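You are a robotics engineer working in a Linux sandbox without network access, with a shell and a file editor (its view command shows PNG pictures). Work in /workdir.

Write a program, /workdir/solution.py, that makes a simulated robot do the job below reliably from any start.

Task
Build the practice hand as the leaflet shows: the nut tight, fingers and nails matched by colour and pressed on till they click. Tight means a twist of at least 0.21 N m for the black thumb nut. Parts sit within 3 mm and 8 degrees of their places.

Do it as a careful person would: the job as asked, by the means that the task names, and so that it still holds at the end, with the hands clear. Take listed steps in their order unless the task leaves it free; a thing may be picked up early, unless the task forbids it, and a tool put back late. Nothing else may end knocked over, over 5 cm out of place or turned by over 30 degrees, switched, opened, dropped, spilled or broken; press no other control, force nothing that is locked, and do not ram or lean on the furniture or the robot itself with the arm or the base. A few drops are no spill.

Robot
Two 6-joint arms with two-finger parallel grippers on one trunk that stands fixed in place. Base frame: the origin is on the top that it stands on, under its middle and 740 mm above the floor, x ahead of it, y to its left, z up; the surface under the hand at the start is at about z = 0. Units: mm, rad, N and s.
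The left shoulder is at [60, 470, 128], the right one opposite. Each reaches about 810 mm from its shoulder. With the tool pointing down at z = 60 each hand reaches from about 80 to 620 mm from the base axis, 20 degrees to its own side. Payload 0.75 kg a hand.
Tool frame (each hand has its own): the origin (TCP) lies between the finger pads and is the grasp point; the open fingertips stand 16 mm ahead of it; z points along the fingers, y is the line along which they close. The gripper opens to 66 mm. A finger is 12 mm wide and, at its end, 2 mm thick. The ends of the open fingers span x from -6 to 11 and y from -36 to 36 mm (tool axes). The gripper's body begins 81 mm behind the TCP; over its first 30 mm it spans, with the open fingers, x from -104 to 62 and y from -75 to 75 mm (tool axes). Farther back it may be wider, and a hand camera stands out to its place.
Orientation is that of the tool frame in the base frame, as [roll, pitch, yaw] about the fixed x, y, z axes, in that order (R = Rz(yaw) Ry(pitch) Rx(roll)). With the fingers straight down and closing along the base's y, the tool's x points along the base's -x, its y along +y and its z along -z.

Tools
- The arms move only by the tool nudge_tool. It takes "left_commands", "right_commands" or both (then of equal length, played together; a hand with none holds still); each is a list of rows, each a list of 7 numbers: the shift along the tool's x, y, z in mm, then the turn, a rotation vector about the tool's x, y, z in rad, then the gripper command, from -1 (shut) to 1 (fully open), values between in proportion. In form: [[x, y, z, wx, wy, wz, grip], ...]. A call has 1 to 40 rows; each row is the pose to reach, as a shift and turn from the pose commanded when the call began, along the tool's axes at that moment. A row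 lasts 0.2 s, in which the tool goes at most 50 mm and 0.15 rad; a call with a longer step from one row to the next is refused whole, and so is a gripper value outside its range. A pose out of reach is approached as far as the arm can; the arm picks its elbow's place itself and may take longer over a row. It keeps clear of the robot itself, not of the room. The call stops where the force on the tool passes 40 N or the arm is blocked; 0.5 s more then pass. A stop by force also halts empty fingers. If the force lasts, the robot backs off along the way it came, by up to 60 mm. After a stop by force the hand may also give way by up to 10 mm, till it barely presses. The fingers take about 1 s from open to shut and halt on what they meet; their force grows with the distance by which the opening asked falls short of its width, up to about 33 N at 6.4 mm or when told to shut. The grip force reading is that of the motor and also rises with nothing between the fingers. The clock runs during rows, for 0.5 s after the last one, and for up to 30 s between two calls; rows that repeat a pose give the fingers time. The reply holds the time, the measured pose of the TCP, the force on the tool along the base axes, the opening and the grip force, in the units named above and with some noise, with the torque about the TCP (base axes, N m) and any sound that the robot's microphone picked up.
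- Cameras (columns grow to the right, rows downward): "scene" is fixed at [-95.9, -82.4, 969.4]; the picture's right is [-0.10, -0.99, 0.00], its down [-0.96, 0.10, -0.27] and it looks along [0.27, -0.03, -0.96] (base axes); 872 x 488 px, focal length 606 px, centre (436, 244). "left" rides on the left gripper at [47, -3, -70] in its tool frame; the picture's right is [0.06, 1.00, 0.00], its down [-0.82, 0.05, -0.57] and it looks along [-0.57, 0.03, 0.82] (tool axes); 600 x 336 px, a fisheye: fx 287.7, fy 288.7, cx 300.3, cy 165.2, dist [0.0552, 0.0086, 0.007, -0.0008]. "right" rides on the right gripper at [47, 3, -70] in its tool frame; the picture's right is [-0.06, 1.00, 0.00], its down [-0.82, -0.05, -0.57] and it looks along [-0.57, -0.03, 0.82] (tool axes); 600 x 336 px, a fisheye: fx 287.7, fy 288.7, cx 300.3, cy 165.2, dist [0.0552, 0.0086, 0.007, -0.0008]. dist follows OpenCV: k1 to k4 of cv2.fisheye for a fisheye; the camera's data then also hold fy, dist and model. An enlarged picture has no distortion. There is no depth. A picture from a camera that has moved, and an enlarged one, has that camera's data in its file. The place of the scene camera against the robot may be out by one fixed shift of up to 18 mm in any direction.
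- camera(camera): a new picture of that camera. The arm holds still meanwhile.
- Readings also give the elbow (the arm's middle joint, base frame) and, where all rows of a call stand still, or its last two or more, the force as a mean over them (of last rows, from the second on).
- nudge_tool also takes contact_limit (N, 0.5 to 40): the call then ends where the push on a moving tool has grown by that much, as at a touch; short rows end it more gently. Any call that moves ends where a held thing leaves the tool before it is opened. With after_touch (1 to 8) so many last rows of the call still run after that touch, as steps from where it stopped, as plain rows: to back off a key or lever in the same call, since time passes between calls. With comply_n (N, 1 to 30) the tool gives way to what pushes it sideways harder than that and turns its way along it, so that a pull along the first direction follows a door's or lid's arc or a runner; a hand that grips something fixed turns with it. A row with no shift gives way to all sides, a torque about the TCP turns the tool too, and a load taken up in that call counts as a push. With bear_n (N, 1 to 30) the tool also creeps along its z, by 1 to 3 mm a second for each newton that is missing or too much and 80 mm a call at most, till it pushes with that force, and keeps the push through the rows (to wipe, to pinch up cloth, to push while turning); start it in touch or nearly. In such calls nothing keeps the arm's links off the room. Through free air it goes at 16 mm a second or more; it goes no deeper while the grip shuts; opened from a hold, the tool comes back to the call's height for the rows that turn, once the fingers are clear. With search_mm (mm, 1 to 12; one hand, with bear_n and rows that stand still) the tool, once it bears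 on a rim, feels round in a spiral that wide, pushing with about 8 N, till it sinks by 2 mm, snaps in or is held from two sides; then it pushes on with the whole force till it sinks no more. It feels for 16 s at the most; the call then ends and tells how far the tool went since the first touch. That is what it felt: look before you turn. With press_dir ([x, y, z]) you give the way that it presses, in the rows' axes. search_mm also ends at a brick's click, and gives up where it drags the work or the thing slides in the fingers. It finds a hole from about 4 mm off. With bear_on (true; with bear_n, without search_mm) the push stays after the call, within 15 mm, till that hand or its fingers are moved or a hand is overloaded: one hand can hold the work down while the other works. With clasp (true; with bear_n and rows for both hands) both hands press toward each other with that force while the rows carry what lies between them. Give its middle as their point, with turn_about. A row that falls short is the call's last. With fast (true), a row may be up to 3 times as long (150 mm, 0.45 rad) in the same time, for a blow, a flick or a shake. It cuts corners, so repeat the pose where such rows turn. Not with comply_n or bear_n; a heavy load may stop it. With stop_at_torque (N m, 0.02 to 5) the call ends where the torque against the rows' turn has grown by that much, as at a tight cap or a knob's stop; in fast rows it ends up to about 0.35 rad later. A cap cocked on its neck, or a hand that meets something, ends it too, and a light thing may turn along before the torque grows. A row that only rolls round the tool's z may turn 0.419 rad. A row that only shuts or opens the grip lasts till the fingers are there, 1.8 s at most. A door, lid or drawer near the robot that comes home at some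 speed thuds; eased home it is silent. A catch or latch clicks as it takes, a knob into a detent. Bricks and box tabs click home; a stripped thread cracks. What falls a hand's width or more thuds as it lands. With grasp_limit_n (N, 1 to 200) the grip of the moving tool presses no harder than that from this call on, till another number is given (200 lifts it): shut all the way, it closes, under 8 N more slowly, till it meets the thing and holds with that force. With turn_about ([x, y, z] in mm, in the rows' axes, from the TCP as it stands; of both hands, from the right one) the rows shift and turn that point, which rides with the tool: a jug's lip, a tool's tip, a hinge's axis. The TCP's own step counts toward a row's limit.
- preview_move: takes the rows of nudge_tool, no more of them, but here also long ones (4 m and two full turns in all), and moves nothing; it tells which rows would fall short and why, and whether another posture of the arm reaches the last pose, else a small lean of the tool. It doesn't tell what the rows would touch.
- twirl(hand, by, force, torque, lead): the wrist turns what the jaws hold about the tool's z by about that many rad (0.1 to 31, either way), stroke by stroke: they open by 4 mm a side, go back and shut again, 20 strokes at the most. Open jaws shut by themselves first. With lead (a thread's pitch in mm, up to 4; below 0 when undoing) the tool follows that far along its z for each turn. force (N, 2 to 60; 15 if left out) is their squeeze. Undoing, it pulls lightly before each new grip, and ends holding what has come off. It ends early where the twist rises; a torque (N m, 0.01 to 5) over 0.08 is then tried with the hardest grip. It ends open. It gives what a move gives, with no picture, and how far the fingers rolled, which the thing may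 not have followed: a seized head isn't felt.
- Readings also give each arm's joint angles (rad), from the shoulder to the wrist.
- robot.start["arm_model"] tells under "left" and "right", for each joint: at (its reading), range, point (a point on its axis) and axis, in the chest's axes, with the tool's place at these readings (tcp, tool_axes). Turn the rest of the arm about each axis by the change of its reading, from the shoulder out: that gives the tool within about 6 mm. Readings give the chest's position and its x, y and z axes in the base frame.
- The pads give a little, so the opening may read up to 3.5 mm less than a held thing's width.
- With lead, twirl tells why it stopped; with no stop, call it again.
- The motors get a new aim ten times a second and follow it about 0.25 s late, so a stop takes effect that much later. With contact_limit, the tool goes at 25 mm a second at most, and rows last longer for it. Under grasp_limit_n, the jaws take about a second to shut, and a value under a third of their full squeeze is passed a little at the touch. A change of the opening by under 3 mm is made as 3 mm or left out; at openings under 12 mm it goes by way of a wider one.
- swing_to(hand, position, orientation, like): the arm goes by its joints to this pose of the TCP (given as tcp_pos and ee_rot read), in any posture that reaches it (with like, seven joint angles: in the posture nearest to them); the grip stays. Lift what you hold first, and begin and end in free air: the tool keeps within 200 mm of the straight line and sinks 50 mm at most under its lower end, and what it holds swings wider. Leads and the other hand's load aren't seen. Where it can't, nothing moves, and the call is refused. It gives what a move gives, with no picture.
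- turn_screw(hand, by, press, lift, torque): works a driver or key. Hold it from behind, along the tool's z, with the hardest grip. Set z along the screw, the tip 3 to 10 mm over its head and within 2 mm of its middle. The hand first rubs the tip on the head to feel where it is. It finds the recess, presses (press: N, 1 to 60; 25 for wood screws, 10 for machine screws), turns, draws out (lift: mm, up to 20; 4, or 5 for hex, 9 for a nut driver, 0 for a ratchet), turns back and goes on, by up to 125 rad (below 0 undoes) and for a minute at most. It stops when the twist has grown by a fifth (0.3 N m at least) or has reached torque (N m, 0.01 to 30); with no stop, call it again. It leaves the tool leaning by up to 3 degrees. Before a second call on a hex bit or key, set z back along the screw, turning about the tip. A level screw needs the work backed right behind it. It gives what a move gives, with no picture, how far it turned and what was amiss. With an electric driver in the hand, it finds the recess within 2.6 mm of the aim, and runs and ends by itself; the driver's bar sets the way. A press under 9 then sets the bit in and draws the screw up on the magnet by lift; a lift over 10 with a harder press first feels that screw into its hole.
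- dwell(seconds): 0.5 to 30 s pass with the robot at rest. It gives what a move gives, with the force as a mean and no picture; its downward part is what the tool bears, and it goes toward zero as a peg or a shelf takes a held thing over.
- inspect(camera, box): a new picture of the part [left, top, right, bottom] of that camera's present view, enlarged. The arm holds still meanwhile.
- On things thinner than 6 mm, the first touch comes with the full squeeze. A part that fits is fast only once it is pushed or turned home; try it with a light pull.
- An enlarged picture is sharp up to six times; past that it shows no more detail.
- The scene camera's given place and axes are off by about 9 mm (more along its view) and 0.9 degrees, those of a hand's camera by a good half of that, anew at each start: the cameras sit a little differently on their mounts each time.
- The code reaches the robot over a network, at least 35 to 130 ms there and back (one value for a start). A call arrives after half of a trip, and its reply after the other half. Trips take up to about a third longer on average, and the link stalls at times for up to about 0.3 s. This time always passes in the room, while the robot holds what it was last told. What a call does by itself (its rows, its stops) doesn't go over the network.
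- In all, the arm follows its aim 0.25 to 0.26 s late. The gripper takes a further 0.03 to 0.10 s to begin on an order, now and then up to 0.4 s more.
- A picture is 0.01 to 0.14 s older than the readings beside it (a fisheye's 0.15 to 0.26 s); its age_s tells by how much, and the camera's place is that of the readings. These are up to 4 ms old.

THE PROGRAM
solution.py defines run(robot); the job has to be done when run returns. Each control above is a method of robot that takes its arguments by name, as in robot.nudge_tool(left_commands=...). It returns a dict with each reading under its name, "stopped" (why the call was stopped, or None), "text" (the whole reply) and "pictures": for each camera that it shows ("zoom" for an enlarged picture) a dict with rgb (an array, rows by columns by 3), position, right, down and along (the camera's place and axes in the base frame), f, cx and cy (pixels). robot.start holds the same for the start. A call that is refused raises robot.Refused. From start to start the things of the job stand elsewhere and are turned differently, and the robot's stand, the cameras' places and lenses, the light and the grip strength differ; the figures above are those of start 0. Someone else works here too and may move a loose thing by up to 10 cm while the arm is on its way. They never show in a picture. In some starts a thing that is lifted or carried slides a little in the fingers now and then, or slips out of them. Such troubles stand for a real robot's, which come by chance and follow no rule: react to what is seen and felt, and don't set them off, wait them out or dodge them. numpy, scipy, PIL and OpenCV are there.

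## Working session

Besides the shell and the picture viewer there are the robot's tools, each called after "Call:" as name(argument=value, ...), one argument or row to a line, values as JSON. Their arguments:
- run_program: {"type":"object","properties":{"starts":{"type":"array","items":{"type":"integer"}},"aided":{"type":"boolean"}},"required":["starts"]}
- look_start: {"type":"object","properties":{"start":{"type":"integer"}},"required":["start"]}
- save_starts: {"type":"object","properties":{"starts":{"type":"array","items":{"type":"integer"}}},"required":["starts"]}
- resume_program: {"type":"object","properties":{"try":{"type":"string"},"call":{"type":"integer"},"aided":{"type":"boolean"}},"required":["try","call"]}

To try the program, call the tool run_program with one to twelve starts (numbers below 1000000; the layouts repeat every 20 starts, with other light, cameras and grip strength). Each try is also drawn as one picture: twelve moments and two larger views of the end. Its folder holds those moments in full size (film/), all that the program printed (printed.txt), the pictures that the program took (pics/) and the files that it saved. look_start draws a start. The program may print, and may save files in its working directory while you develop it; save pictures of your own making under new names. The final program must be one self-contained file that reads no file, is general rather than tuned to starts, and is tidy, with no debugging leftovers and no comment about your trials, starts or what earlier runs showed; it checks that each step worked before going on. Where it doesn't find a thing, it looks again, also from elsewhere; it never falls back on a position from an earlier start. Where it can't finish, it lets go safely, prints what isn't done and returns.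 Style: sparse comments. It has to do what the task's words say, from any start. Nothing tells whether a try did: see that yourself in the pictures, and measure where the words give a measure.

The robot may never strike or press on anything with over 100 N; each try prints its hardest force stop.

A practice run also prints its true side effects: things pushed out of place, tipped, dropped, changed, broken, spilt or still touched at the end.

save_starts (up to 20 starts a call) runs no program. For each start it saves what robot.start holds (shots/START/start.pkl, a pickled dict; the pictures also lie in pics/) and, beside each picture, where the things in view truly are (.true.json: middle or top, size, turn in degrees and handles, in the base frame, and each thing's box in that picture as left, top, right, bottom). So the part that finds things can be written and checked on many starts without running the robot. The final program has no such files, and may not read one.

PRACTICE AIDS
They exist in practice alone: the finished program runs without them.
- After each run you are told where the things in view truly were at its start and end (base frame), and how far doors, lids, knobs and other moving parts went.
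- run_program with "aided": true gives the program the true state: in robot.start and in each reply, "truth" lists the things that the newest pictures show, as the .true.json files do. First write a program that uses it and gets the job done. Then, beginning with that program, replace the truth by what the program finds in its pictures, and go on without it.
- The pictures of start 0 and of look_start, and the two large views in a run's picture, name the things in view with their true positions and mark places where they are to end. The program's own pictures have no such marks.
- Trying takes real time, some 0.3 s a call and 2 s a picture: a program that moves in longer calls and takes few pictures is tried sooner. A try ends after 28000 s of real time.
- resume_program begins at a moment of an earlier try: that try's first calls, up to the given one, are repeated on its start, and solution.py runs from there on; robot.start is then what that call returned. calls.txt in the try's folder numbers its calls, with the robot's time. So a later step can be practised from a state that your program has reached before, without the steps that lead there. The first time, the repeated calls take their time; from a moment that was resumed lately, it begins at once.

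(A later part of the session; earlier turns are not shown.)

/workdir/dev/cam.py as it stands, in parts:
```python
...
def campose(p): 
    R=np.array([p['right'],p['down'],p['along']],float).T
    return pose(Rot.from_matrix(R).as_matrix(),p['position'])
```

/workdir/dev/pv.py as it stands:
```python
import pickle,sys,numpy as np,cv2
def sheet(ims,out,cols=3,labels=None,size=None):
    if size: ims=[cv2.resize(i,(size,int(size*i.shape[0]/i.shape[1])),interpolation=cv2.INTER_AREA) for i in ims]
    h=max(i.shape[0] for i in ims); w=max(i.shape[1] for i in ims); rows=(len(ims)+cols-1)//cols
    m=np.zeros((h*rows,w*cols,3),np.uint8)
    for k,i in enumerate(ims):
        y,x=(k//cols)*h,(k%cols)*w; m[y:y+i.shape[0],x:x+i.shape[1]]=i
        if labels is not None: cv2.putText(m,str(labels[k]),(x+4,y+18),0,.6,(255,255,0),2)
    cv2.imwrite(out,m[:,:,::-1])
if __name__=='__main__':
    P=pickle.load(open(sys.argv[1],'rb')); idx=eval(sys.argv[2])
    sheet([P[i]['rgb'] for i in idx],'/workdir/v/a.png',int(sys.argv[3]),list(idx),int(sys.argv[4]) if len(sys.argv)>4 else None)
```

View /workdir/v/a.png

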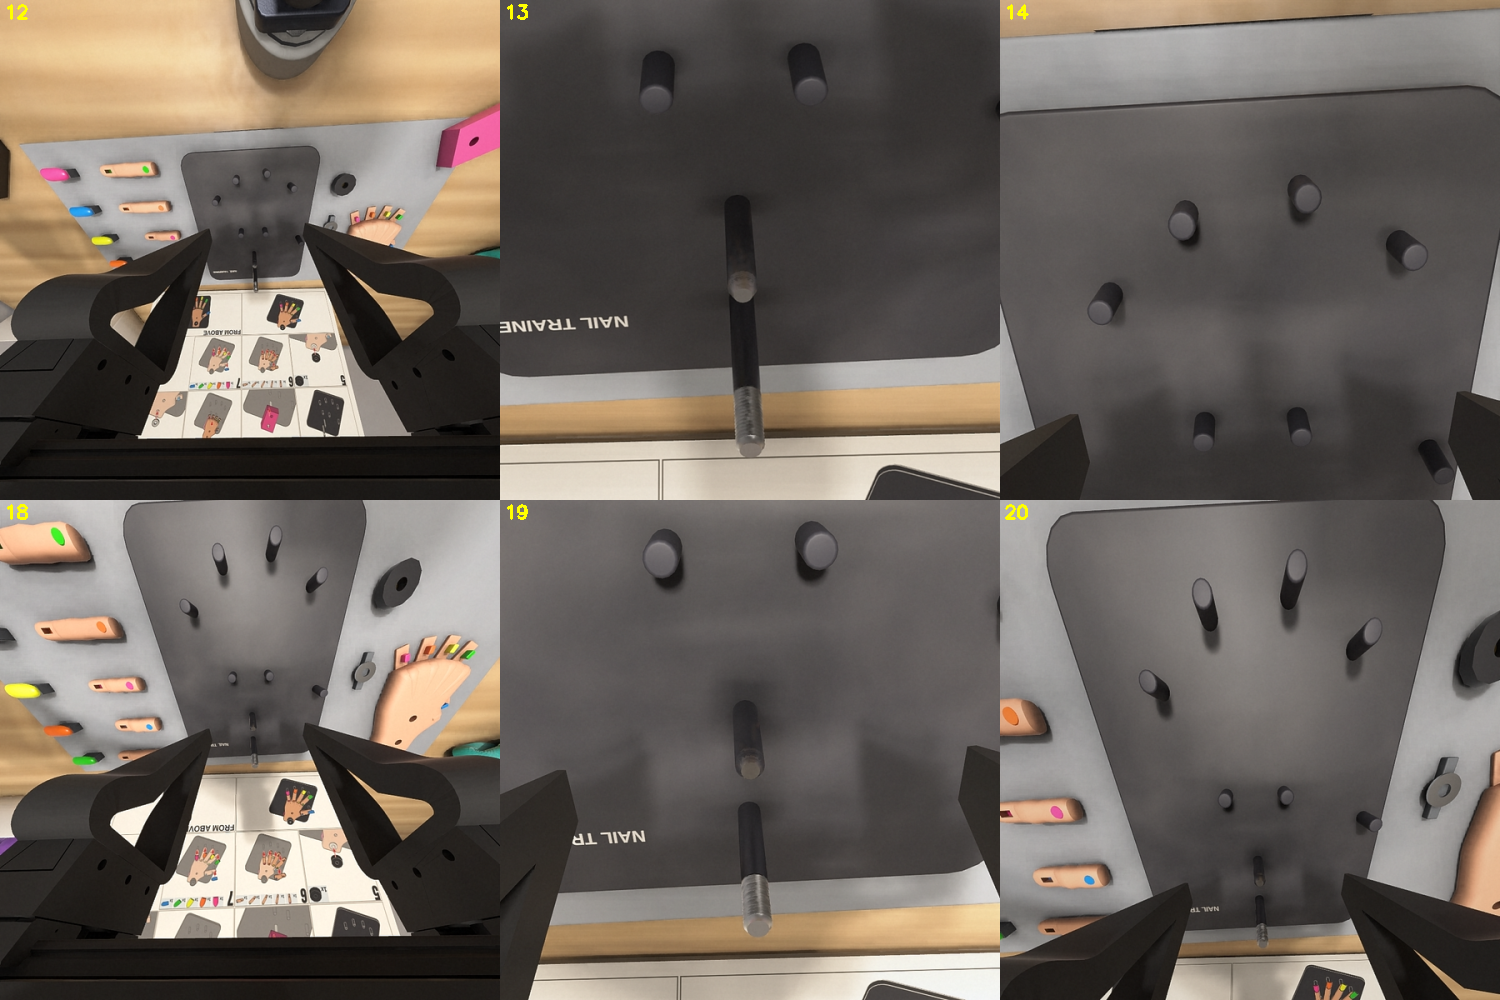

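```bash
cd /workdir/dev; python3 pv.py ../runs/005_start9/pics.pkl "[39,41,42,50,52,74,85,96,45,48,71,93]" 4 440; cp ../v/a.png ../v/b.png;  python3 pv.py ../runs/005_start9/pics.pkl "[106,107,108,109,112,113,114,115,124,125,126,134]" 4 440
```

```text
(no output)
```

View /workdir/v/b.png

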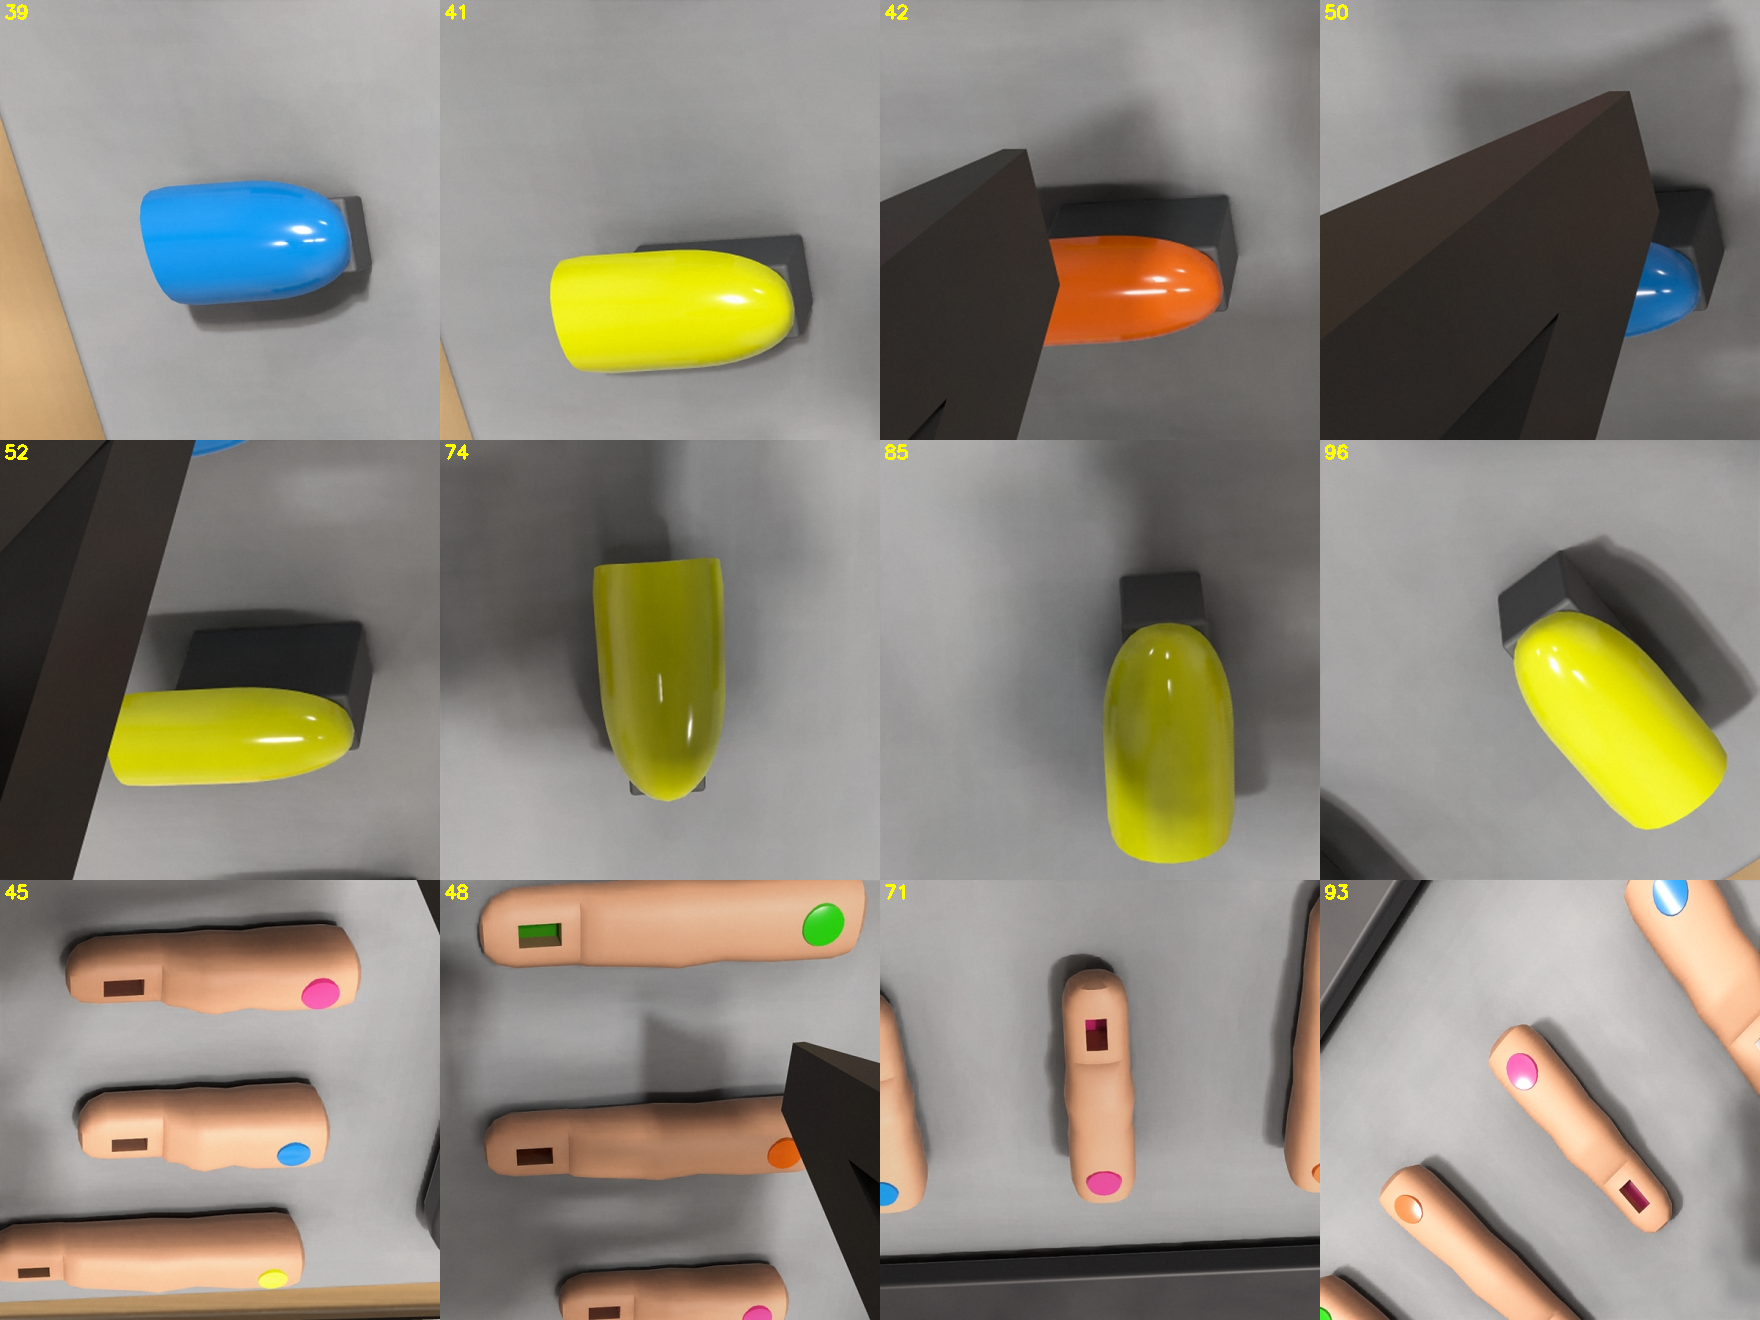

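View /workdir/v/a.png

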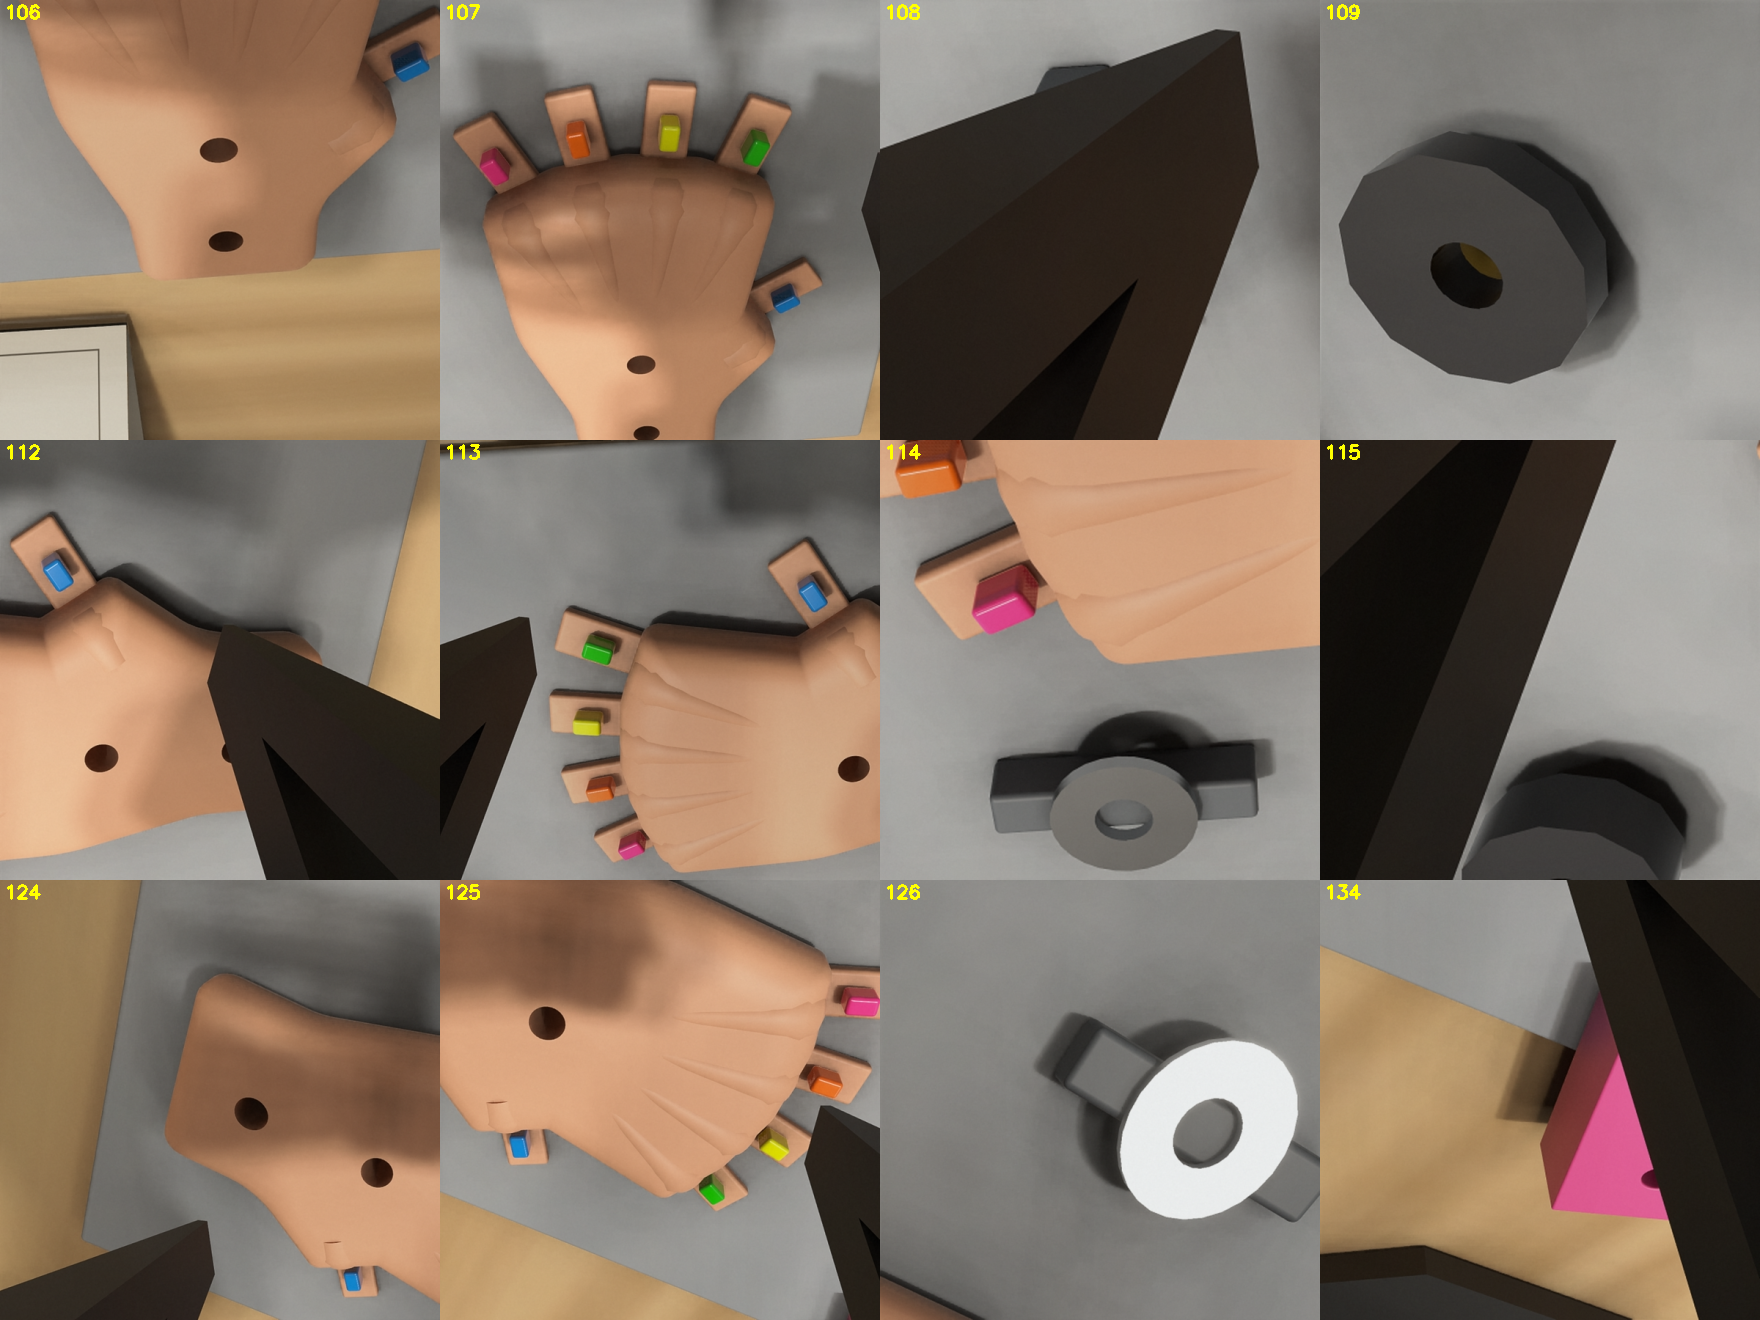

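```bash
cd /workdir/dev; cat > bp.py <<'E'
exec(open('kin.py').read()); exec(open('cam.py').read())
np.set_printoptions(precision=1,suppress=True,linewidth=200)
c=dict(position=[-98.3,-70.5,1054.1],right=[0.0376,-0.9993,0],down=[-0.9502,-0.0358,-0.3097],along=[0.3095,0.0117,-0.9508])
C=campose(c)
def bp(K,x,y,z):
    d=C[:3,:3]@[(x-K[1])/K[0],(y-K[2])/K[0],1]; return (C[:3,3]+d*(z-C[2,3])/d[2])
K1=(3925.2,547.5,411.3);K2=(3925.2,547.5,-7.0);KP=(3052.9,1037.9,347.0);KF=(3925.2,-254.2,411.3);KF2=(3925.2,-254.2,-7);KB=(3273.1,1226.6,-81.5)
print('edges',bp(K1,190,43,14),bp(K1,720,50,14),bp(K1,115,110,14),bp(K1,790,110,14),bp(K2,150,441,14),bp(K2,720,447,14),bp(K2,80,360,14),bp(K2,794,360,14))
for n,K,t,b in [('stud',K1,(447,63),(452,152)),('pin',K1,(446,222),(448,277)),('p',K1,(148,344),(156,374)),('p',K1,(369,419),(370,446)),('p',K1,(518,421),(518,448)),('p',K2,(218,245),(224,272)),('p',K2,(354,320),(358,346)),('p',K2,(512,300),(512,326)),('p',K2,(633,204),(631,231))]:
    B=bp(K,*b,14); z=min(np.arange(20,100,.5),key=lambda z:np.linalg.norm(bp(K,*t,z)[:2]-B[:2])); print(n,B,z)
print('palm holes',bp(KP,368,92,30),bp(KP,360,189,30),'pegs',[bp(KP,x-872,y-488,19) for x,y in [(1102,714),(1121,874),(1186,893),(1255,894),(1324,876)]])
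print('wrist',bp(KP,308,44,22),bp(KP,450,44,22))
for K,dot,sl,b,t,y0 in [(KF,(1017,76),(1241,87),982,1282,0),(KF,(1021,251),(1157,259),984,1198,0),(KF,(1024,431),(1170,438),987,1212,0),(KF2,(155+872,686),(367+872,694),118+872,409+872,488),(KF2,(159+872,877),(362+872,884),121+872,405+872,488)]:
    print('fin',bp(K,dot[0]-872,dot[1]-y0,24.5),bp(K,sl[0]-872,sl[1]-y0,20),bp(K,b-872,sl[1]-y0,16),bp(K,t-872,sl[1]-y0,16))
print('block',bp(KB,136,306,28),bp(KB,250,259,28),bp(KB,60,263,28),bp(KB,284,172,28),bp(KB,329,302,28),bp(KB,102,396,28))
E
python3 bp.py
```

```text
edges [347.6  49.2  14. ] [ 351.2 -103.1   14. ] [326.1  69.2  14. ] [ 333.4 -123.6   14. ] [109.7  44.2  14. ] [ 113.8 -108.9   14. ] [131.2  64.7  14. ] [ 138.4 -128.3   14. ]
stud [316.8 -27.6  14. ] 78.5
pin [279.  -28.2  14. ] 57.5
p [247.1  52.   14. ] 39.5
p [228.3  -8.8  14. ] 38.0
p [229.2 -49.9  14. ] 38.5
p [157.1  27.3  14. ] 42.5
p [137.9 -10.2  14. ] 44.0
p [145.  -51.7  14. ] 44.0
p [172.7 -83.1  14. ] 42.5
palm holes [323.1 188.5  30. ] [285.5 187.4  30. ] pegs [array([273.6, 235.6,  19. ]), array([213.5, 221.6,  19. ]), array([207.4, 197.8,  19. ]), array([207.9, 173.3,  19. ]), array([215.5, 149.5,  19. ])]
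wrist [344.6 214.6  22. ] [346.5 162.4  22. ]
fin [ 341.1 -167.3   24.5] [ 342.  -231.5   20. ] [ 340.9 -158.1   16. ] [ 344.2 -243.8   16. ]
fin [ 288.2 -168.7   24.5] [ 288.9 -207.3   20. ] [ 288.6 -159.1   16. ] [ 290.8 -219.4   16. ]
fin [ 235.3 -169.9   24.5] [ 236.3 -210.7   20. ] [ 235.7 -160.4   16. ] [ 238.  -222.8   16. ]
fin [ 182.6 -171.    24.5] [ 183.7 -229.1   20. ] [ 182.2 -161.7   16. ] [ 185.2 -241.2   16. ]
fin [ 129.8 -172.3   24.5] [ 131.  -227.2   20. ] [ 129.4 -163.    16. ] [ 132.3 -239.3   16. ]
block [ 93.4 283.2  28. ] [109.8 249.   28. ] [106.3 309.4  28. ] [138.6 241.8  28. ] [ 97.  222.1  28. ] [ 64.4 289.9  28. ]
```

```bash
cd /workdir/dev; cat > core.py <<'E'
import cv2
import numpy as np
from scipy.spatial import ConvexHull
from scipy.spatial.transform import Rotation as Rot

# ---------------------------------------------------------------- geometry

DEG = np.pi / 180


def rotv(v):
    return Rot.from_rotvec(v).as_matrix()


def logr(R):
    return Rot.from_matrix(R).as_rotvec()


def rx(a):
    return rotv([a, 0, 0])


def ry(a):
    return rotv([0, a, 0])


def rz(a):
    return rotv([0, 0, a])


def pose(R=np.eye(3), p=(0, 0, 0)):
    T = np.eye(4)
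    T[:3, :3], T[:3, 3] = R, p
    return T


def shift(x=0., y=0., z=0.):
    return pose(p=(x, y, z))


def flat(x, y, z, yaw=0.):
    return pose(rz(yaw), (x, y, z))


def inv(T):
    return pose(T[:3, :3].T, -T[:3, :3].T @ T[:3, 3])


def apply(T, P):
    return np.asarray(P, float) @ T[:3, :3].T + T[:3, 3]


def twist(v):
    return pose(rotv(v[3:]), v[:3])


def untwist(T):
    return np.r_[T[:3, 3], logr(T[:3, :3])]


def yaw_of(T):
    return np.arctan2(T[1, 0] - T[0, 1], T[0, 0] + T[1, 1])


def tilt_of(T):
    return np.arccos(np.clip(T[2, 2], -1, 1))


def wrap(a):
    return (a + np.pi) % (2 * np.pi) - np.pi


def norm(v):
    return float(np.linalg.norm(v))


def unit(v):
    v = np.asarray(v, float)
    return v / np.maximum(np.linalg.norm(v, axis=-1, keepdims=True), 1e-12)


def ring(x, y, z, r, n=24, phase=0.):
    a = phase + np.arange(n) * 2 * np.pi / n
    return np.c_[x + r * np.cos(a), y + r * np.sin(a), np.full(n, z)]


def rect(x, y, z, length, width, r=0., n=4):
    out = []
    for k, (sx, sy) in enumerate(((1, 1), (-1, 1), (-1, -1), (1, -1))):
        for a in (k + np.linspace(0, 1, n + 1 if r else 1)) * np.pi / 2:
            out.append([x + sx * (length / 2 - r) + r * np.cos(a), y + sy * (width / 2 - r) + r * np.sin(a), z])
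    return np.array(out)


def prism(outline, z):
    return np.vstack([outline, np.c_[outline[:, :2], np.full(len(outline), z)]])


# ---------------------------------------------------------------- edge fitting

class Feature:
    """A flat loop, or the outline of a convex solid. Outward across its edge, tone . log(rgb) rises."""

    def __init__(self, name, verts, tone, solid, step=1.5, sigma=.08, keep=None, hides=None):
        self.name, self.verts, self.solid, self.step, self.sigma, self.keep = name, verts, solid, step, sigma, keep
        self.tone = None if tone is None else np.array(tone, float)
        self.planes = None
        if solid if hides is None else hides:
            self.planes = np.unique(ConvexHull(verts).equations.round(5), axis=0)

    def edges(self, T):
        """Pairs of vertex numbers, clockwise in the picture, for the part at T in the camera's frame."""
        X = apply(T, self.verts)
        if self.solid:
            d = unit(X.mean(0))
            if (X @ d).min() < 1:
                return np.zeros(0, int), np.zeros(0, int)
            a = unit(np.cross([0, 1, .01], d))
            uv = np.c_[X @ a, X @ np.cross(d, a)] / (X @ d)[:, None]
            i = ConvexHull(uv).vertices
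        else:
            i = np.arange(len(X))[::-1]
            if unit(np.cross(X - X[0], np.roll(X, -1, 0) - X[0]).sum(0)) @ unit(X.mean(0)) > -.15:
                i = i[:0]
        return i, np.roll(i, -1)

    def samples(self, T):
        i, j = self.edges(T)
        if len(i) == 0:
            return i, j, np.zeros(0)
        ends = np.r_[0, np.cumsum(np.linalg.norm(self.verts[j] - self.verts[i], axis=1))]
        n = max(int(ends[-1] / self.step), 6)
        s = (np.arange(n) + .5) * ends[-1] / n
        k = np.searchsorted(ends, s) - 1
        i, j, w = i[k], j[k], (s - ends[k]) / (ends[k + 1] - ends[k])
        if self.keep:
            ok = self.keep(self.verts[i] * (1 - w[:, None]) + self.verts[j] * w[:, None])
            i, j, w = i[ok], j[ok], w[ok]
        return i, j, w


def hidden(X, things, margin=.4, skip=None):
    """Which camera-frame points lie behind a solid of the (features, pose) pairs."""
    out = np.zeros(len(X), bool)
    for feats, T in things:
        back = inv(T)
        eye, P = back[:3, 3], apply(back, X)
        for f in feats:
            if f.planes is None or f is skip:
                continue
            a = f.planes[:, :3] @ eye + f.planes[:, 3] - margin
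            b = (P - eye) @ f.planes[:, :3].T
            t = -a / np.where(np.abs(b) < 1e-9, 1e-9, b)
            enter = np.where(b < 0, t, 0).max(1)
            leave = np.where(b >= 0, t, np.inf).min(1)
            out |= (enter < leave) & (enter < 1 - (4 * margin + .5) / np.linalg.norm(X, axis=1))
    return out


class Picture:
    def __init__(self, p):
        self.f, self.centre, self.rgb = p["f"], np.array([p["cx"], p["cy"]]) - .5, p["rgb"]
        self.log = np.log(cv2.GaussianBlur(p["rgb"].astype(np.float32), (0, 0), .8) + 12)
        self.size = np.array(p["rgb"].shape[1::-1])

    def project(self, X):
        return X[..., :2] / np.maximum(X[..., 2:], 1e-3) * self.f + self.centre

    def shows(self, X, border=4):
        p = self.project(X)
        return (X[..., 2] > 5) & (p > border).all(-1) & (p < self.size - border).all(-1)

    def read(self, p, image=None):
        p = p.astype(np.float32)
        return cv2.remap(self.log if image is None else image, p[..., 0], p[..., 1], cv2.INTER_LINEAR,
                         borderMode=cv2.BORDER_REPLICATE)


def sample_edges(feats, T, others=(), margin=.4):
    rows = []
    for k, f in enumerate(feats):
        if f.tone is None:
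            continue
        i, j, w = f.samples(T)
        if len(i):
            P = f.verts[i] * (1 - w[:, None]) + f.verts[j] * w[:, None]
            X = apply(T, P)
            ok = (X[:, 2] > 10) & ~hidden(X, [(feats, T)], .1, f) & ~hidden(X, others, margin)
            rows.append(np.c_[P, unit(f.verts[j] - f.verts[i]), np.tile([*f.tone, f.sigma, k], (len(i), 1)), i, j, w][ok])
    S = np.vstack(rows) if rows else np.zeros((0, 14))
    return dict(P=S[:, :3], along=S[:, 3:6], tone=S[:, 6:9], sigma=S[:, 9], feature=S[:, 10].astype(int), ijw=S[:, 11:])


def find_edges(pictures, S, T, reach):
    """Searches across each sampled edge, reach mm either way; gives the plane through the eye and what it finds."""
    X = apply(T, S["P"])
    n = len(X)
    plane, strength, grain, seen = np.zeros((n, 3)), np.zeros(n), np.ones(n), np.zeros(n, bool)
    X2 = apply(T, S["P"] + .1 * S["along"])
    for pic in sorted(pictures, key=lambda p: -p.f):
        k = np.flatnonzero(pic.shows(X) & ~seen)
        if len(k) == 0:
            continue
        seen[k] = True
        p = pic.project(X[k])
        t = unit(pic.project(X2[k]) - p)
        out = np.c_[t[:, 1], -t[:, 0]]
        m = unit(np.cross(X[k], X2[k]))
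        px_mm = pic.f / X[k, 2] / np.hypot(m[:, 0], m[:, 1])
        span = np.maximum(reach * px_mm, 2.5)
        half = int(np.clip(span.max(), 5, 24))
        step = np.maximum(span / half, .5)
        offs = np.arange(-half - 2, half + 3)[None, :] * step[:, None]
        line = p[:, None] + offs[..., None] * out[:, None]
        prof = sum(pic.read(line + a * t[:, None]) for a in (-1.5, 0, 1.5)) / 3
        prof = np.einsum("nsc,nc->ns", prof, S["tone"][k])
        g = (prof[:, 2:] - prof[:, :-2]) / np.minimum(step, 1.5)[:, None]
        peak = np.where((g[:, 1:-1] >= g[:, :-2]) & (g[:, 1:-1] >= g[:, 2:]), g[:, 1:-1], 0)
        best = np.argmax(peak * np.exp(-.7 * (np.arange(-half, half + 1) / half) ** 2), 1)
        r = np.arange(len(k))
        a, b, c = g[r, best], g[r, best + 1], g[r, best + 2]
        d = (best - half + np.clip((c - a) / np.maximum(2 * (2 * b - a - c), 1e-6), -.5, .5)) * step
        q = (p + d[:, None] * out - pic.centre) / pic.f
        plane[k] = unit(np.c_[out, -(q * out).sum(1)])
        strength[k], grain[k] = peak[r, best], np.maximum(step / 2, 1) / px_mm
    return plane, strength, grain, seen


class Fit:
    def __init__(self, T, cov, good, seen):
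        self.T, self.cov, self.good, self.seen = T, cov, good, seen

    def share(self, *names):
        pick = [n for n in self.seen if not names or n.startswith(names)]
        return sum(self.good[n] for n in pick) / max(sum(self.seen[n] for n in pick), 1)

    def count(self, *names):
        return sum(v for n, v in self.good.items() if not names or n.startswith(names))

    def spread(self, point=(0, 0, 0)):
        J = np.c_[np.eye(3), np.cross(np.eye(3), point).T]
        return np.sqrt(np.diag(J @ self.cov @ J.T))


def fit(views, feats, T, prior, reach=4., floor=.05, centre=None):
    """Refines a part's pose T. views: (pictures, camera pose, other things); prior: sigmas along and about its axes."""
    W0 = np.diag(1 / np.square(np.r_[prior[:3], np.multiply(prior[3:], DEG)]))
    centre = T if centre is None else centre
    reaches = [reach]
    while reaches[-1] > .6:
        reaches.append(max(reaches[-1] * .6, .5))
    for reach in [reach] + reaches + [.5]:
        rows = []
        for pictures, cam, others in views:
            back = inv(cam)
            S = sample_edges(feats, back @ T, [(f, back @ U) for f, U in others], .3 + reach / 3)
            plane, strength, grain, seen = find_edges(pictures, S, back @ T, reach)
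            m = plane @ cam[:3, :3].T
            rows.append(np.c_[S["P"], m, m @ cam[:3, 3], np.hypot(S["sigma"], .35 * grain),
                              np.clip(strength / floor - 1, 0, 1), S["feature"]][seen])
        A = np.vstack(rows)
        P, m, level, sigma, trust = A[:, :3], A[:, 3:6], A[:, 6], A[:, 7], A[:, 8]
        for cut in (2 * reach, reach, reach * .6, reach * .4):
            e = (apply(T, P) * m).sum(1) - level
            w = trust * np.clip(1 - (e / np.maximum(cut, 3 * sigma)) ** 2, 0, 1) ** 2 / (sigma ** 2 + (reach / 10) ** 2)
            local = m @ T[:3, :3]
            J = np.c_[local, np.cross(P, local)]
            H = J.T @ (J * w[:, None]) / 4 + W0
            T = T @ twist(-np.linalg.solve(H, J.T @ (w * e) / 4 + W0 @ untwist(inv(centre) @ T)))
    good, seen = {}, {}
    for k, ok in zip(A[:, 9].astype(int), (trust > .3) & (np.abs(e) < 2.5 * sigma)):
        name = feats[k].name
        good[name], seen[name] = good.get(name, 0) + int(ok), seen.get(name, 0) + 1
    return Fit(T, np.linalg.inv(H), good, seen)


DARK, LIGHT = np.full(3, 1 / 3), np.full(3, -1 / 3)
TONES = {"blue": (.6, 0, -.6), "green": (.5, -.7, .2), "yellow": (0, -.7, .7), "orange": (-.6, 0, .6), "pink": (-.5, 1, -.5)}
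E
cat > devtools.py <<'E'
import pickle,itertools,sys
exec(open('/workdir/dev/core.py').read())
exec(open('/workdir/dev/cam.py').read())
from pv import sheet
np.set_printoptions(precision=2,suppress=True,linewidth=200)
def overlay(pic,things,others=(),reach=None):
    im=np.ascontiguousarray(pic.rgb.copy())
    for feats,T in things:
        S=sample_edges(feats,T,others); X=apply(T,S['P']); ok=pic.shows(X,0)
        for p in pic.project(X[ok]): cv2.circle(im,(int(p[0]*16),int(p[1]*16)),18,(0,255,255),-1,cv2.LINE_AA,4)
    return im
def groups(path):
    P=pickle.load(open(path,'rb')); G=[]
    for k,g in itertools.groupby(P,lambda p:p['tag']):
        g=list(g); G.append(dict(tag=k,pics=[Picture(p) for p in g],C=campose(g[-1]),cam=g[0]['cam'],last=g[0]['last']))
    return G
def coarse_rot(pics,feats,T,others=(),rng=7,st=.7):
    pic=min(pics,key=lambda p:p.f); S=sample_edges(feats,T,others); X=apply(T,S['P']); X2=apply(T,S['P']+S['along'])
    best=(-1,None)
    for a in np.arange(-rng,rng+.1,st):
        for b in np.arange(-rng,rng+.1,st):
          for c in (-4,-2,0,2,4):
            R=rotv(np.array([a,b,c])*DEG); p=pic.project(X@R.T); t=unit(pic.project(X2@R.T)-p); o=np.c_[t[:,1],-t[:,0]]
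            v=np.einsum('nc,nc->n',pic.read((p+3*o)[None])[0]-pic.read((p-3*o)[None])[0],S['tone'])
            s=np.clip(v,-.3,.3).sum()
            if s>best[0]: best=(s,R)
    return pose(best[1])@T
E
cat > m1.py <<'E'
exec(open('devtools.py').read())
def plate(t):
    F=[Feature('plate',prism(rect(0,0,t['top'],235,190,t['r'],4),8.),DARK,True,4,.15)]
    for k in range(7):
        x,y,z=t[f'x{k}'],t[f'y{k}'],t[f'z{k}']
        F.append(Feature('postside',prism(ring(x,y,z-.5,t['pr'],20),t['top']),DARK,True,2,.15,keep=lambda P,z=z:(P[:,2]>t['top']+2)&(P[:,2]<z-2)))
        F.append(Feature('posttop',ring(x,y,z,t['pt'],20),LIGHT,False,2,.15))
    F.append(Feature('stud',prism(ring(t['sx'],0,62,t['sr'],20),t['top']),DARK,True,2,.15,keep=lambda P:(P[:,2]>t['top']+2)&(P[:,2]<55)))
    F.append(Feature('pin',prism(ring(t['px'],0,52,t['sr'],20),t['top']),DARK,True,2,.15,keep=lambda P:(P[:,2]>t['top']+2)&(P[:,2]<50)))
    return F
t0=dict(top=14,r=20,pr=4.5,pt=4.3,sx=86,px=48,sr=4)
for k,(x,y,z) in enumerate([(-2,21,38),(-2,-21,38),(18.5,81,42),(-72,58.5,42),(-92,21.5,42),(-86,-20,42),(-59,-52,42)]): t0.update({f'x{k}':x,f'y{k}':y,f'z{k}':z})
if __name__=='__main__':
    G=groups('../runs/005_start9/pics.pkl'); W=flat(231,-41,0); F=plate(t0); ims=[]
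    for g in G[1:8]:
        T=coarse_rot(g['pics'],F[:1],inv(g['C'])@W)
        f=fit([(g['pics'],np.eye(4),[])],F,T,[20,20,20,5,5,5],8); g['T']=f.T
        C=W@inv(f.T); print(g['tag'],C[:3,3]-g['C'][:3,3],logr(C[:3,:3]@g['C'][:3,:3].T)/DEG,f.good,f.seen)
        ims+=[overlay(p,[(F,f.T)]) for p in g['pics']]
    pickle.dump([g['T'] for g in G[1:8]],open('T1.pkl','wb'))
    sheet([ims[i] for i in (0,1,2,9,10,11)],'../v/a.png',3,size=520)
E
time python3 m1.py
```

```text
plate0 [-13.72  -3.49   4.85] [1.57 0.97 0.5 ] {'plate': 126, 'postside': 95, 'posttop': 7, 'stud': 39, 'pin': 31} {'plate': 201, 'postside': 158, 'posttop': 91, 'stud': 39, 'pin': 34}
plate1 [-10.57  -9.16   1.9 ] [2.21 0.62 0.28] {'plate': 125, 'postside': 90, 'posttop': 11, 'stud': 39, 'pin': 30} {'plate': 198, 'postside': 160, 'posttop': 91, 'stud': 39, 'pin': 32}
plate2 [-10.27  -4.77   4.9 ] [1.75 0.99 0.47] {'plate': 151, 'postside': 115, 'posttop': 9, 'stud': 36, 'pin': 33} {'plate': 174, 'postside': 158, 'posttop': 91, 'stud': 39, 'pin': 34}
plate3 [ -4.2  -11.12   0.26] [ 2.06  0.79 -0.21] {'plate': 89, 'postside': 68, 'posttop': 2, 'stud': 31, 'pin': 29} {'plate': 198, 'postside': 160, 'posttop': 91, 'stud': 39, 'pin': 34}
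plate4 [11.27 -9.48 -5.11] [2.87 1.88 0.52] {'plate': 121, 'postside': 74, 'posttop': 10, 'stud': 27, 'pin': 32} {'plate': 194, 'postside': 159, 'posttop': 91, 'stud': 38, 'pin': 34}
plate5 [-10.43   0.51   5.95] [1.68 1.44 0.56] {'plate': 157, 'postside': 18, 'posttop': 9, 'stud': 38, 'pin': 29} {'plate': 200, 'postside': 157, 'posttop': 91, 'stud': 39, 'pin': 34}
plate6 [-1.96 -1.21 13.23] [0.69 5.63 0.05] {'plate': 87, 'postside': 34, 'posttop': 7, 'stud': 29, 'pin': 17} {'plate': 197, 'postside': 160, 'posttop': 91, 'stud': 30, 'pin': 34}
real	0m3.992s
user	0m2.859s
sys	0m0.916s
```

View /workdir/v/a.png

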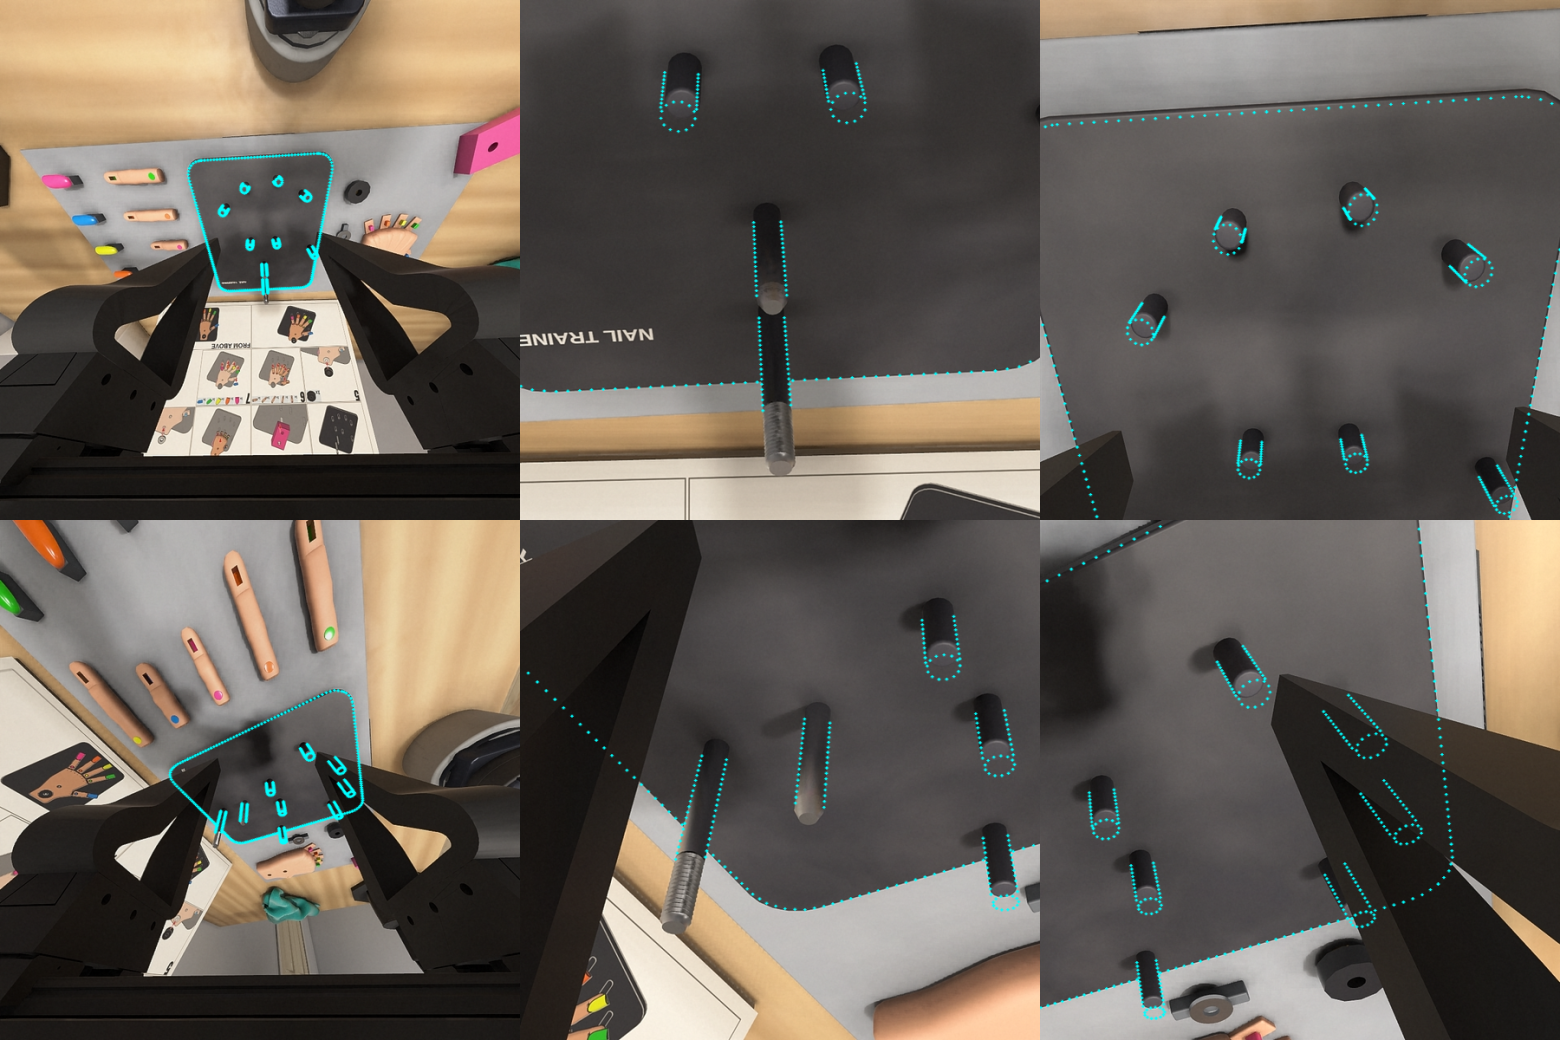

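```bash
cd /workdir/dev; cat >> devtools.py <<'E'
def ba(build,t,free,views,reaches=(4,3,2,1.5,1,.7,.5,.5),fixcam=False,floor=.04,camprior=(10,10,10,3,3,3),verbose=True,psig=5.):
    """views: dicts with pics,T (world->camera), optional occ (camera frame), optional 'arg' for build"""
    t=dict(t); nf=len(free)
    for reach in reaches:
        cache={}
        def model(arg):
            if arg not in cache:
                b=(lambda tt: build(tt)) if arg is None else (lambda tt: build(tt,arg))
                F=b(t); off=np.cumsum([0]+[len(f.verts) for f in F]); V=np.vstack([f.verts for f in F]); dV=[]
                for k in free:
                    u=dict(t); u[k]+=1e-3; dV.append((np.vstack([f.verts for f in b(u)])-V)/1e-3)
                cache[arg]=(F,off,np.array(dV))
            return cache[arg]
        blocks=[]
        for n,v in enumerate(views):
            F,off,dV=model(v.get('arg'))
            S=sample_edges(F,v['T'],v.get('occ',()),.3+reach/3); pl,st,gr,seen=find_edges(v['pics'],S,v['T'],reach)
            X=apply(v['T'],S['P']); e=(X*pl).sum(1); loc=pl@v['T'][:3,:3]
            i=off[S['feature']]+S['ijw'][:,0].astype(int); j=off[S['feature']]+S['ijw'][:,1].astype(int); w=S['ijw'][:,2:]
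            J=np.zeros((len(e),nf+6*len(views)))
            if nf: J[:,:nf]=np.einsum('knc,nc->nk',dV[:,i]*(1-w)+dV[:,j]*w,loc)
            if not fixcam: J[:,nf+6*n:nf+6*n+6]=np.c_[pl,np.cross(X,pl)]
            ok=seen&(st>floor)
            blocks.append((J[ok],e[ok],np.hypot(S['sigma'],.35*gr)[ok],np.clip(st/floor-1,0,1)[ok],np.array([F[k].name for k in S['feature']])[ok],np.full(ok.sum(),n)))
        J,e0,sg,tr,names,vi=[np.concatenate(x) for x in zip(*blocks)]
        W0=np.diag(np.r_[np.full(nf,1/psig**2),np.tile(1/np.square(np.r_[camprior[:3],np.multiply(camprior[3:],DEG)]),len(views))])
        d=np.zeros(J.shape[1])
        for cut in (2*reach,reach*1.5,reach,reach,reach*.7,reach*.7):
            e=e0+J@d; w=tr*np.clip(1-(e/np.maximum(cut,3*sg))**2,0,1)**2/(sg**2+(reach/10)**2)
            H=J.T@(J*w[:,None])/4+W0; d=-np.linalg.solve(H,J.T@(w*e0)/4)
        for k,x in zip(free,d): t[k]+=x
        for n,v in enumerate(views): v['T']=twist(d[nf+6*n:nf+6*n+6])@v['T']
    if verbose:
        sd=np.sqrt(np.diag(np.linalg.inv(H)))
        print(' '.join(f'{k}={t[k]:.2f}'+(f'(±{s:.2f})' if s>.08 else '') for k,s in zip(free,sd)))
        e=e0+J@d
        print(' '.join(f'{n}:{(abs(e[names==n])<2.5*sg[names==n]).sum()}/{(names==n).sum()},{np.median(abs(e[names==n])):.2f}' for n in dict.fromkeys(names)))
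    return t
E
cat > m2.py <<'E'
exec(open('m1.py').read().split("if __name__")[0])
def plate2(t):
    F=plate(t); F[0]=Feature('plate',prism(rect(t['ox'],0,t['top'],t['L'],190,t['r'],4),8.),DARK,True,4,.15); return F
G=groups('../runs/005_start9/pics.pkl'); V=G[1:8]
for g,T in zip(V,pickle.load(open('T1.pkl','rb'))): g['T']=T
t=dict(t0,ox=-1.5,L=235)
for k in range(7): t[f'z{k}']-=3.5
free=[k for k in t if k not in('sx','top')]
t=ba(plate2,t,free,V,(3,3,3,2,2,1.5,1,.7,.5,.5))
W=flat(231,-41,0)
for g in V:
    C=W@inv(g['T']); print(g['tag'],C[:3,3]-g['C'][:3,3],logr(C[:3,:3]@g['C'][:3,:3].T)/DEG)
pickle.dump((t,[g['T'] for g in V]),open('T2.pkl','wb'))
F=plate2(t); ims=[overlay(p,[(F,g['T'])]) for g in V for p in g['pics']]
sheet([ims[i] for i in (1,2,8,10,13,20)],'../v/a.png',3,size=520)
E
time python3 m2.py
```

```text
r=19.54(±0.17) pr=4.42 pt=3.98 px=48.97 sr=3.97 x0=-0.23(±0.08) y0=20.04 z0=34.14(±0.16) x1=-0.24(±0.09) y1=-19.99 z1=34.16(±0.17) x2=19.17(±0.09) y2=79.54(±0.08) z2=38.03(±0.19) x3=-69.17(±0.11) y3=57.03 z3=38.15(±0.16) x4=-88.87(±0.12) y4=20.81 z4=38.03(±0.19) x5=-82.94(±0.12) y5=-19.88 z5=37.90(±0.24) x6=-56.41(±0.12) y6=-51.29 z6=37.93(±0.20) ox=1.28(±0.09) L=235.09(±0.10)
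plate:1074/1104,0.05 postside:705/717,0.05 posttop:405/424,0.10 stud:253/254,0.04 pin:211/213,0.04
plate0 [-7.52 -4.3   5.76] [1.71 1.67 0.61]
plate1 [-5.63 -6.68  4.5 ] [1.59 1.42 0.39]
plate2 [-7.54 -5.    5.14] [1.8  1.3  0.54]
plate3 [ 0.08 -7.83  3.27] [1.2  1.18 0.27]
plate4 [ 7.29 -2.96  2.48] [1.22 0.58 0.6 ]
plate5 [-9.17 -0.2   6.21] [1.83 1.44 0.55]
plate6 [-0.04 -1.12 10.18] [0.78 5.19 0.04]
real	0m4.008s
user	0m4.220s
sys	0m0.761s
```

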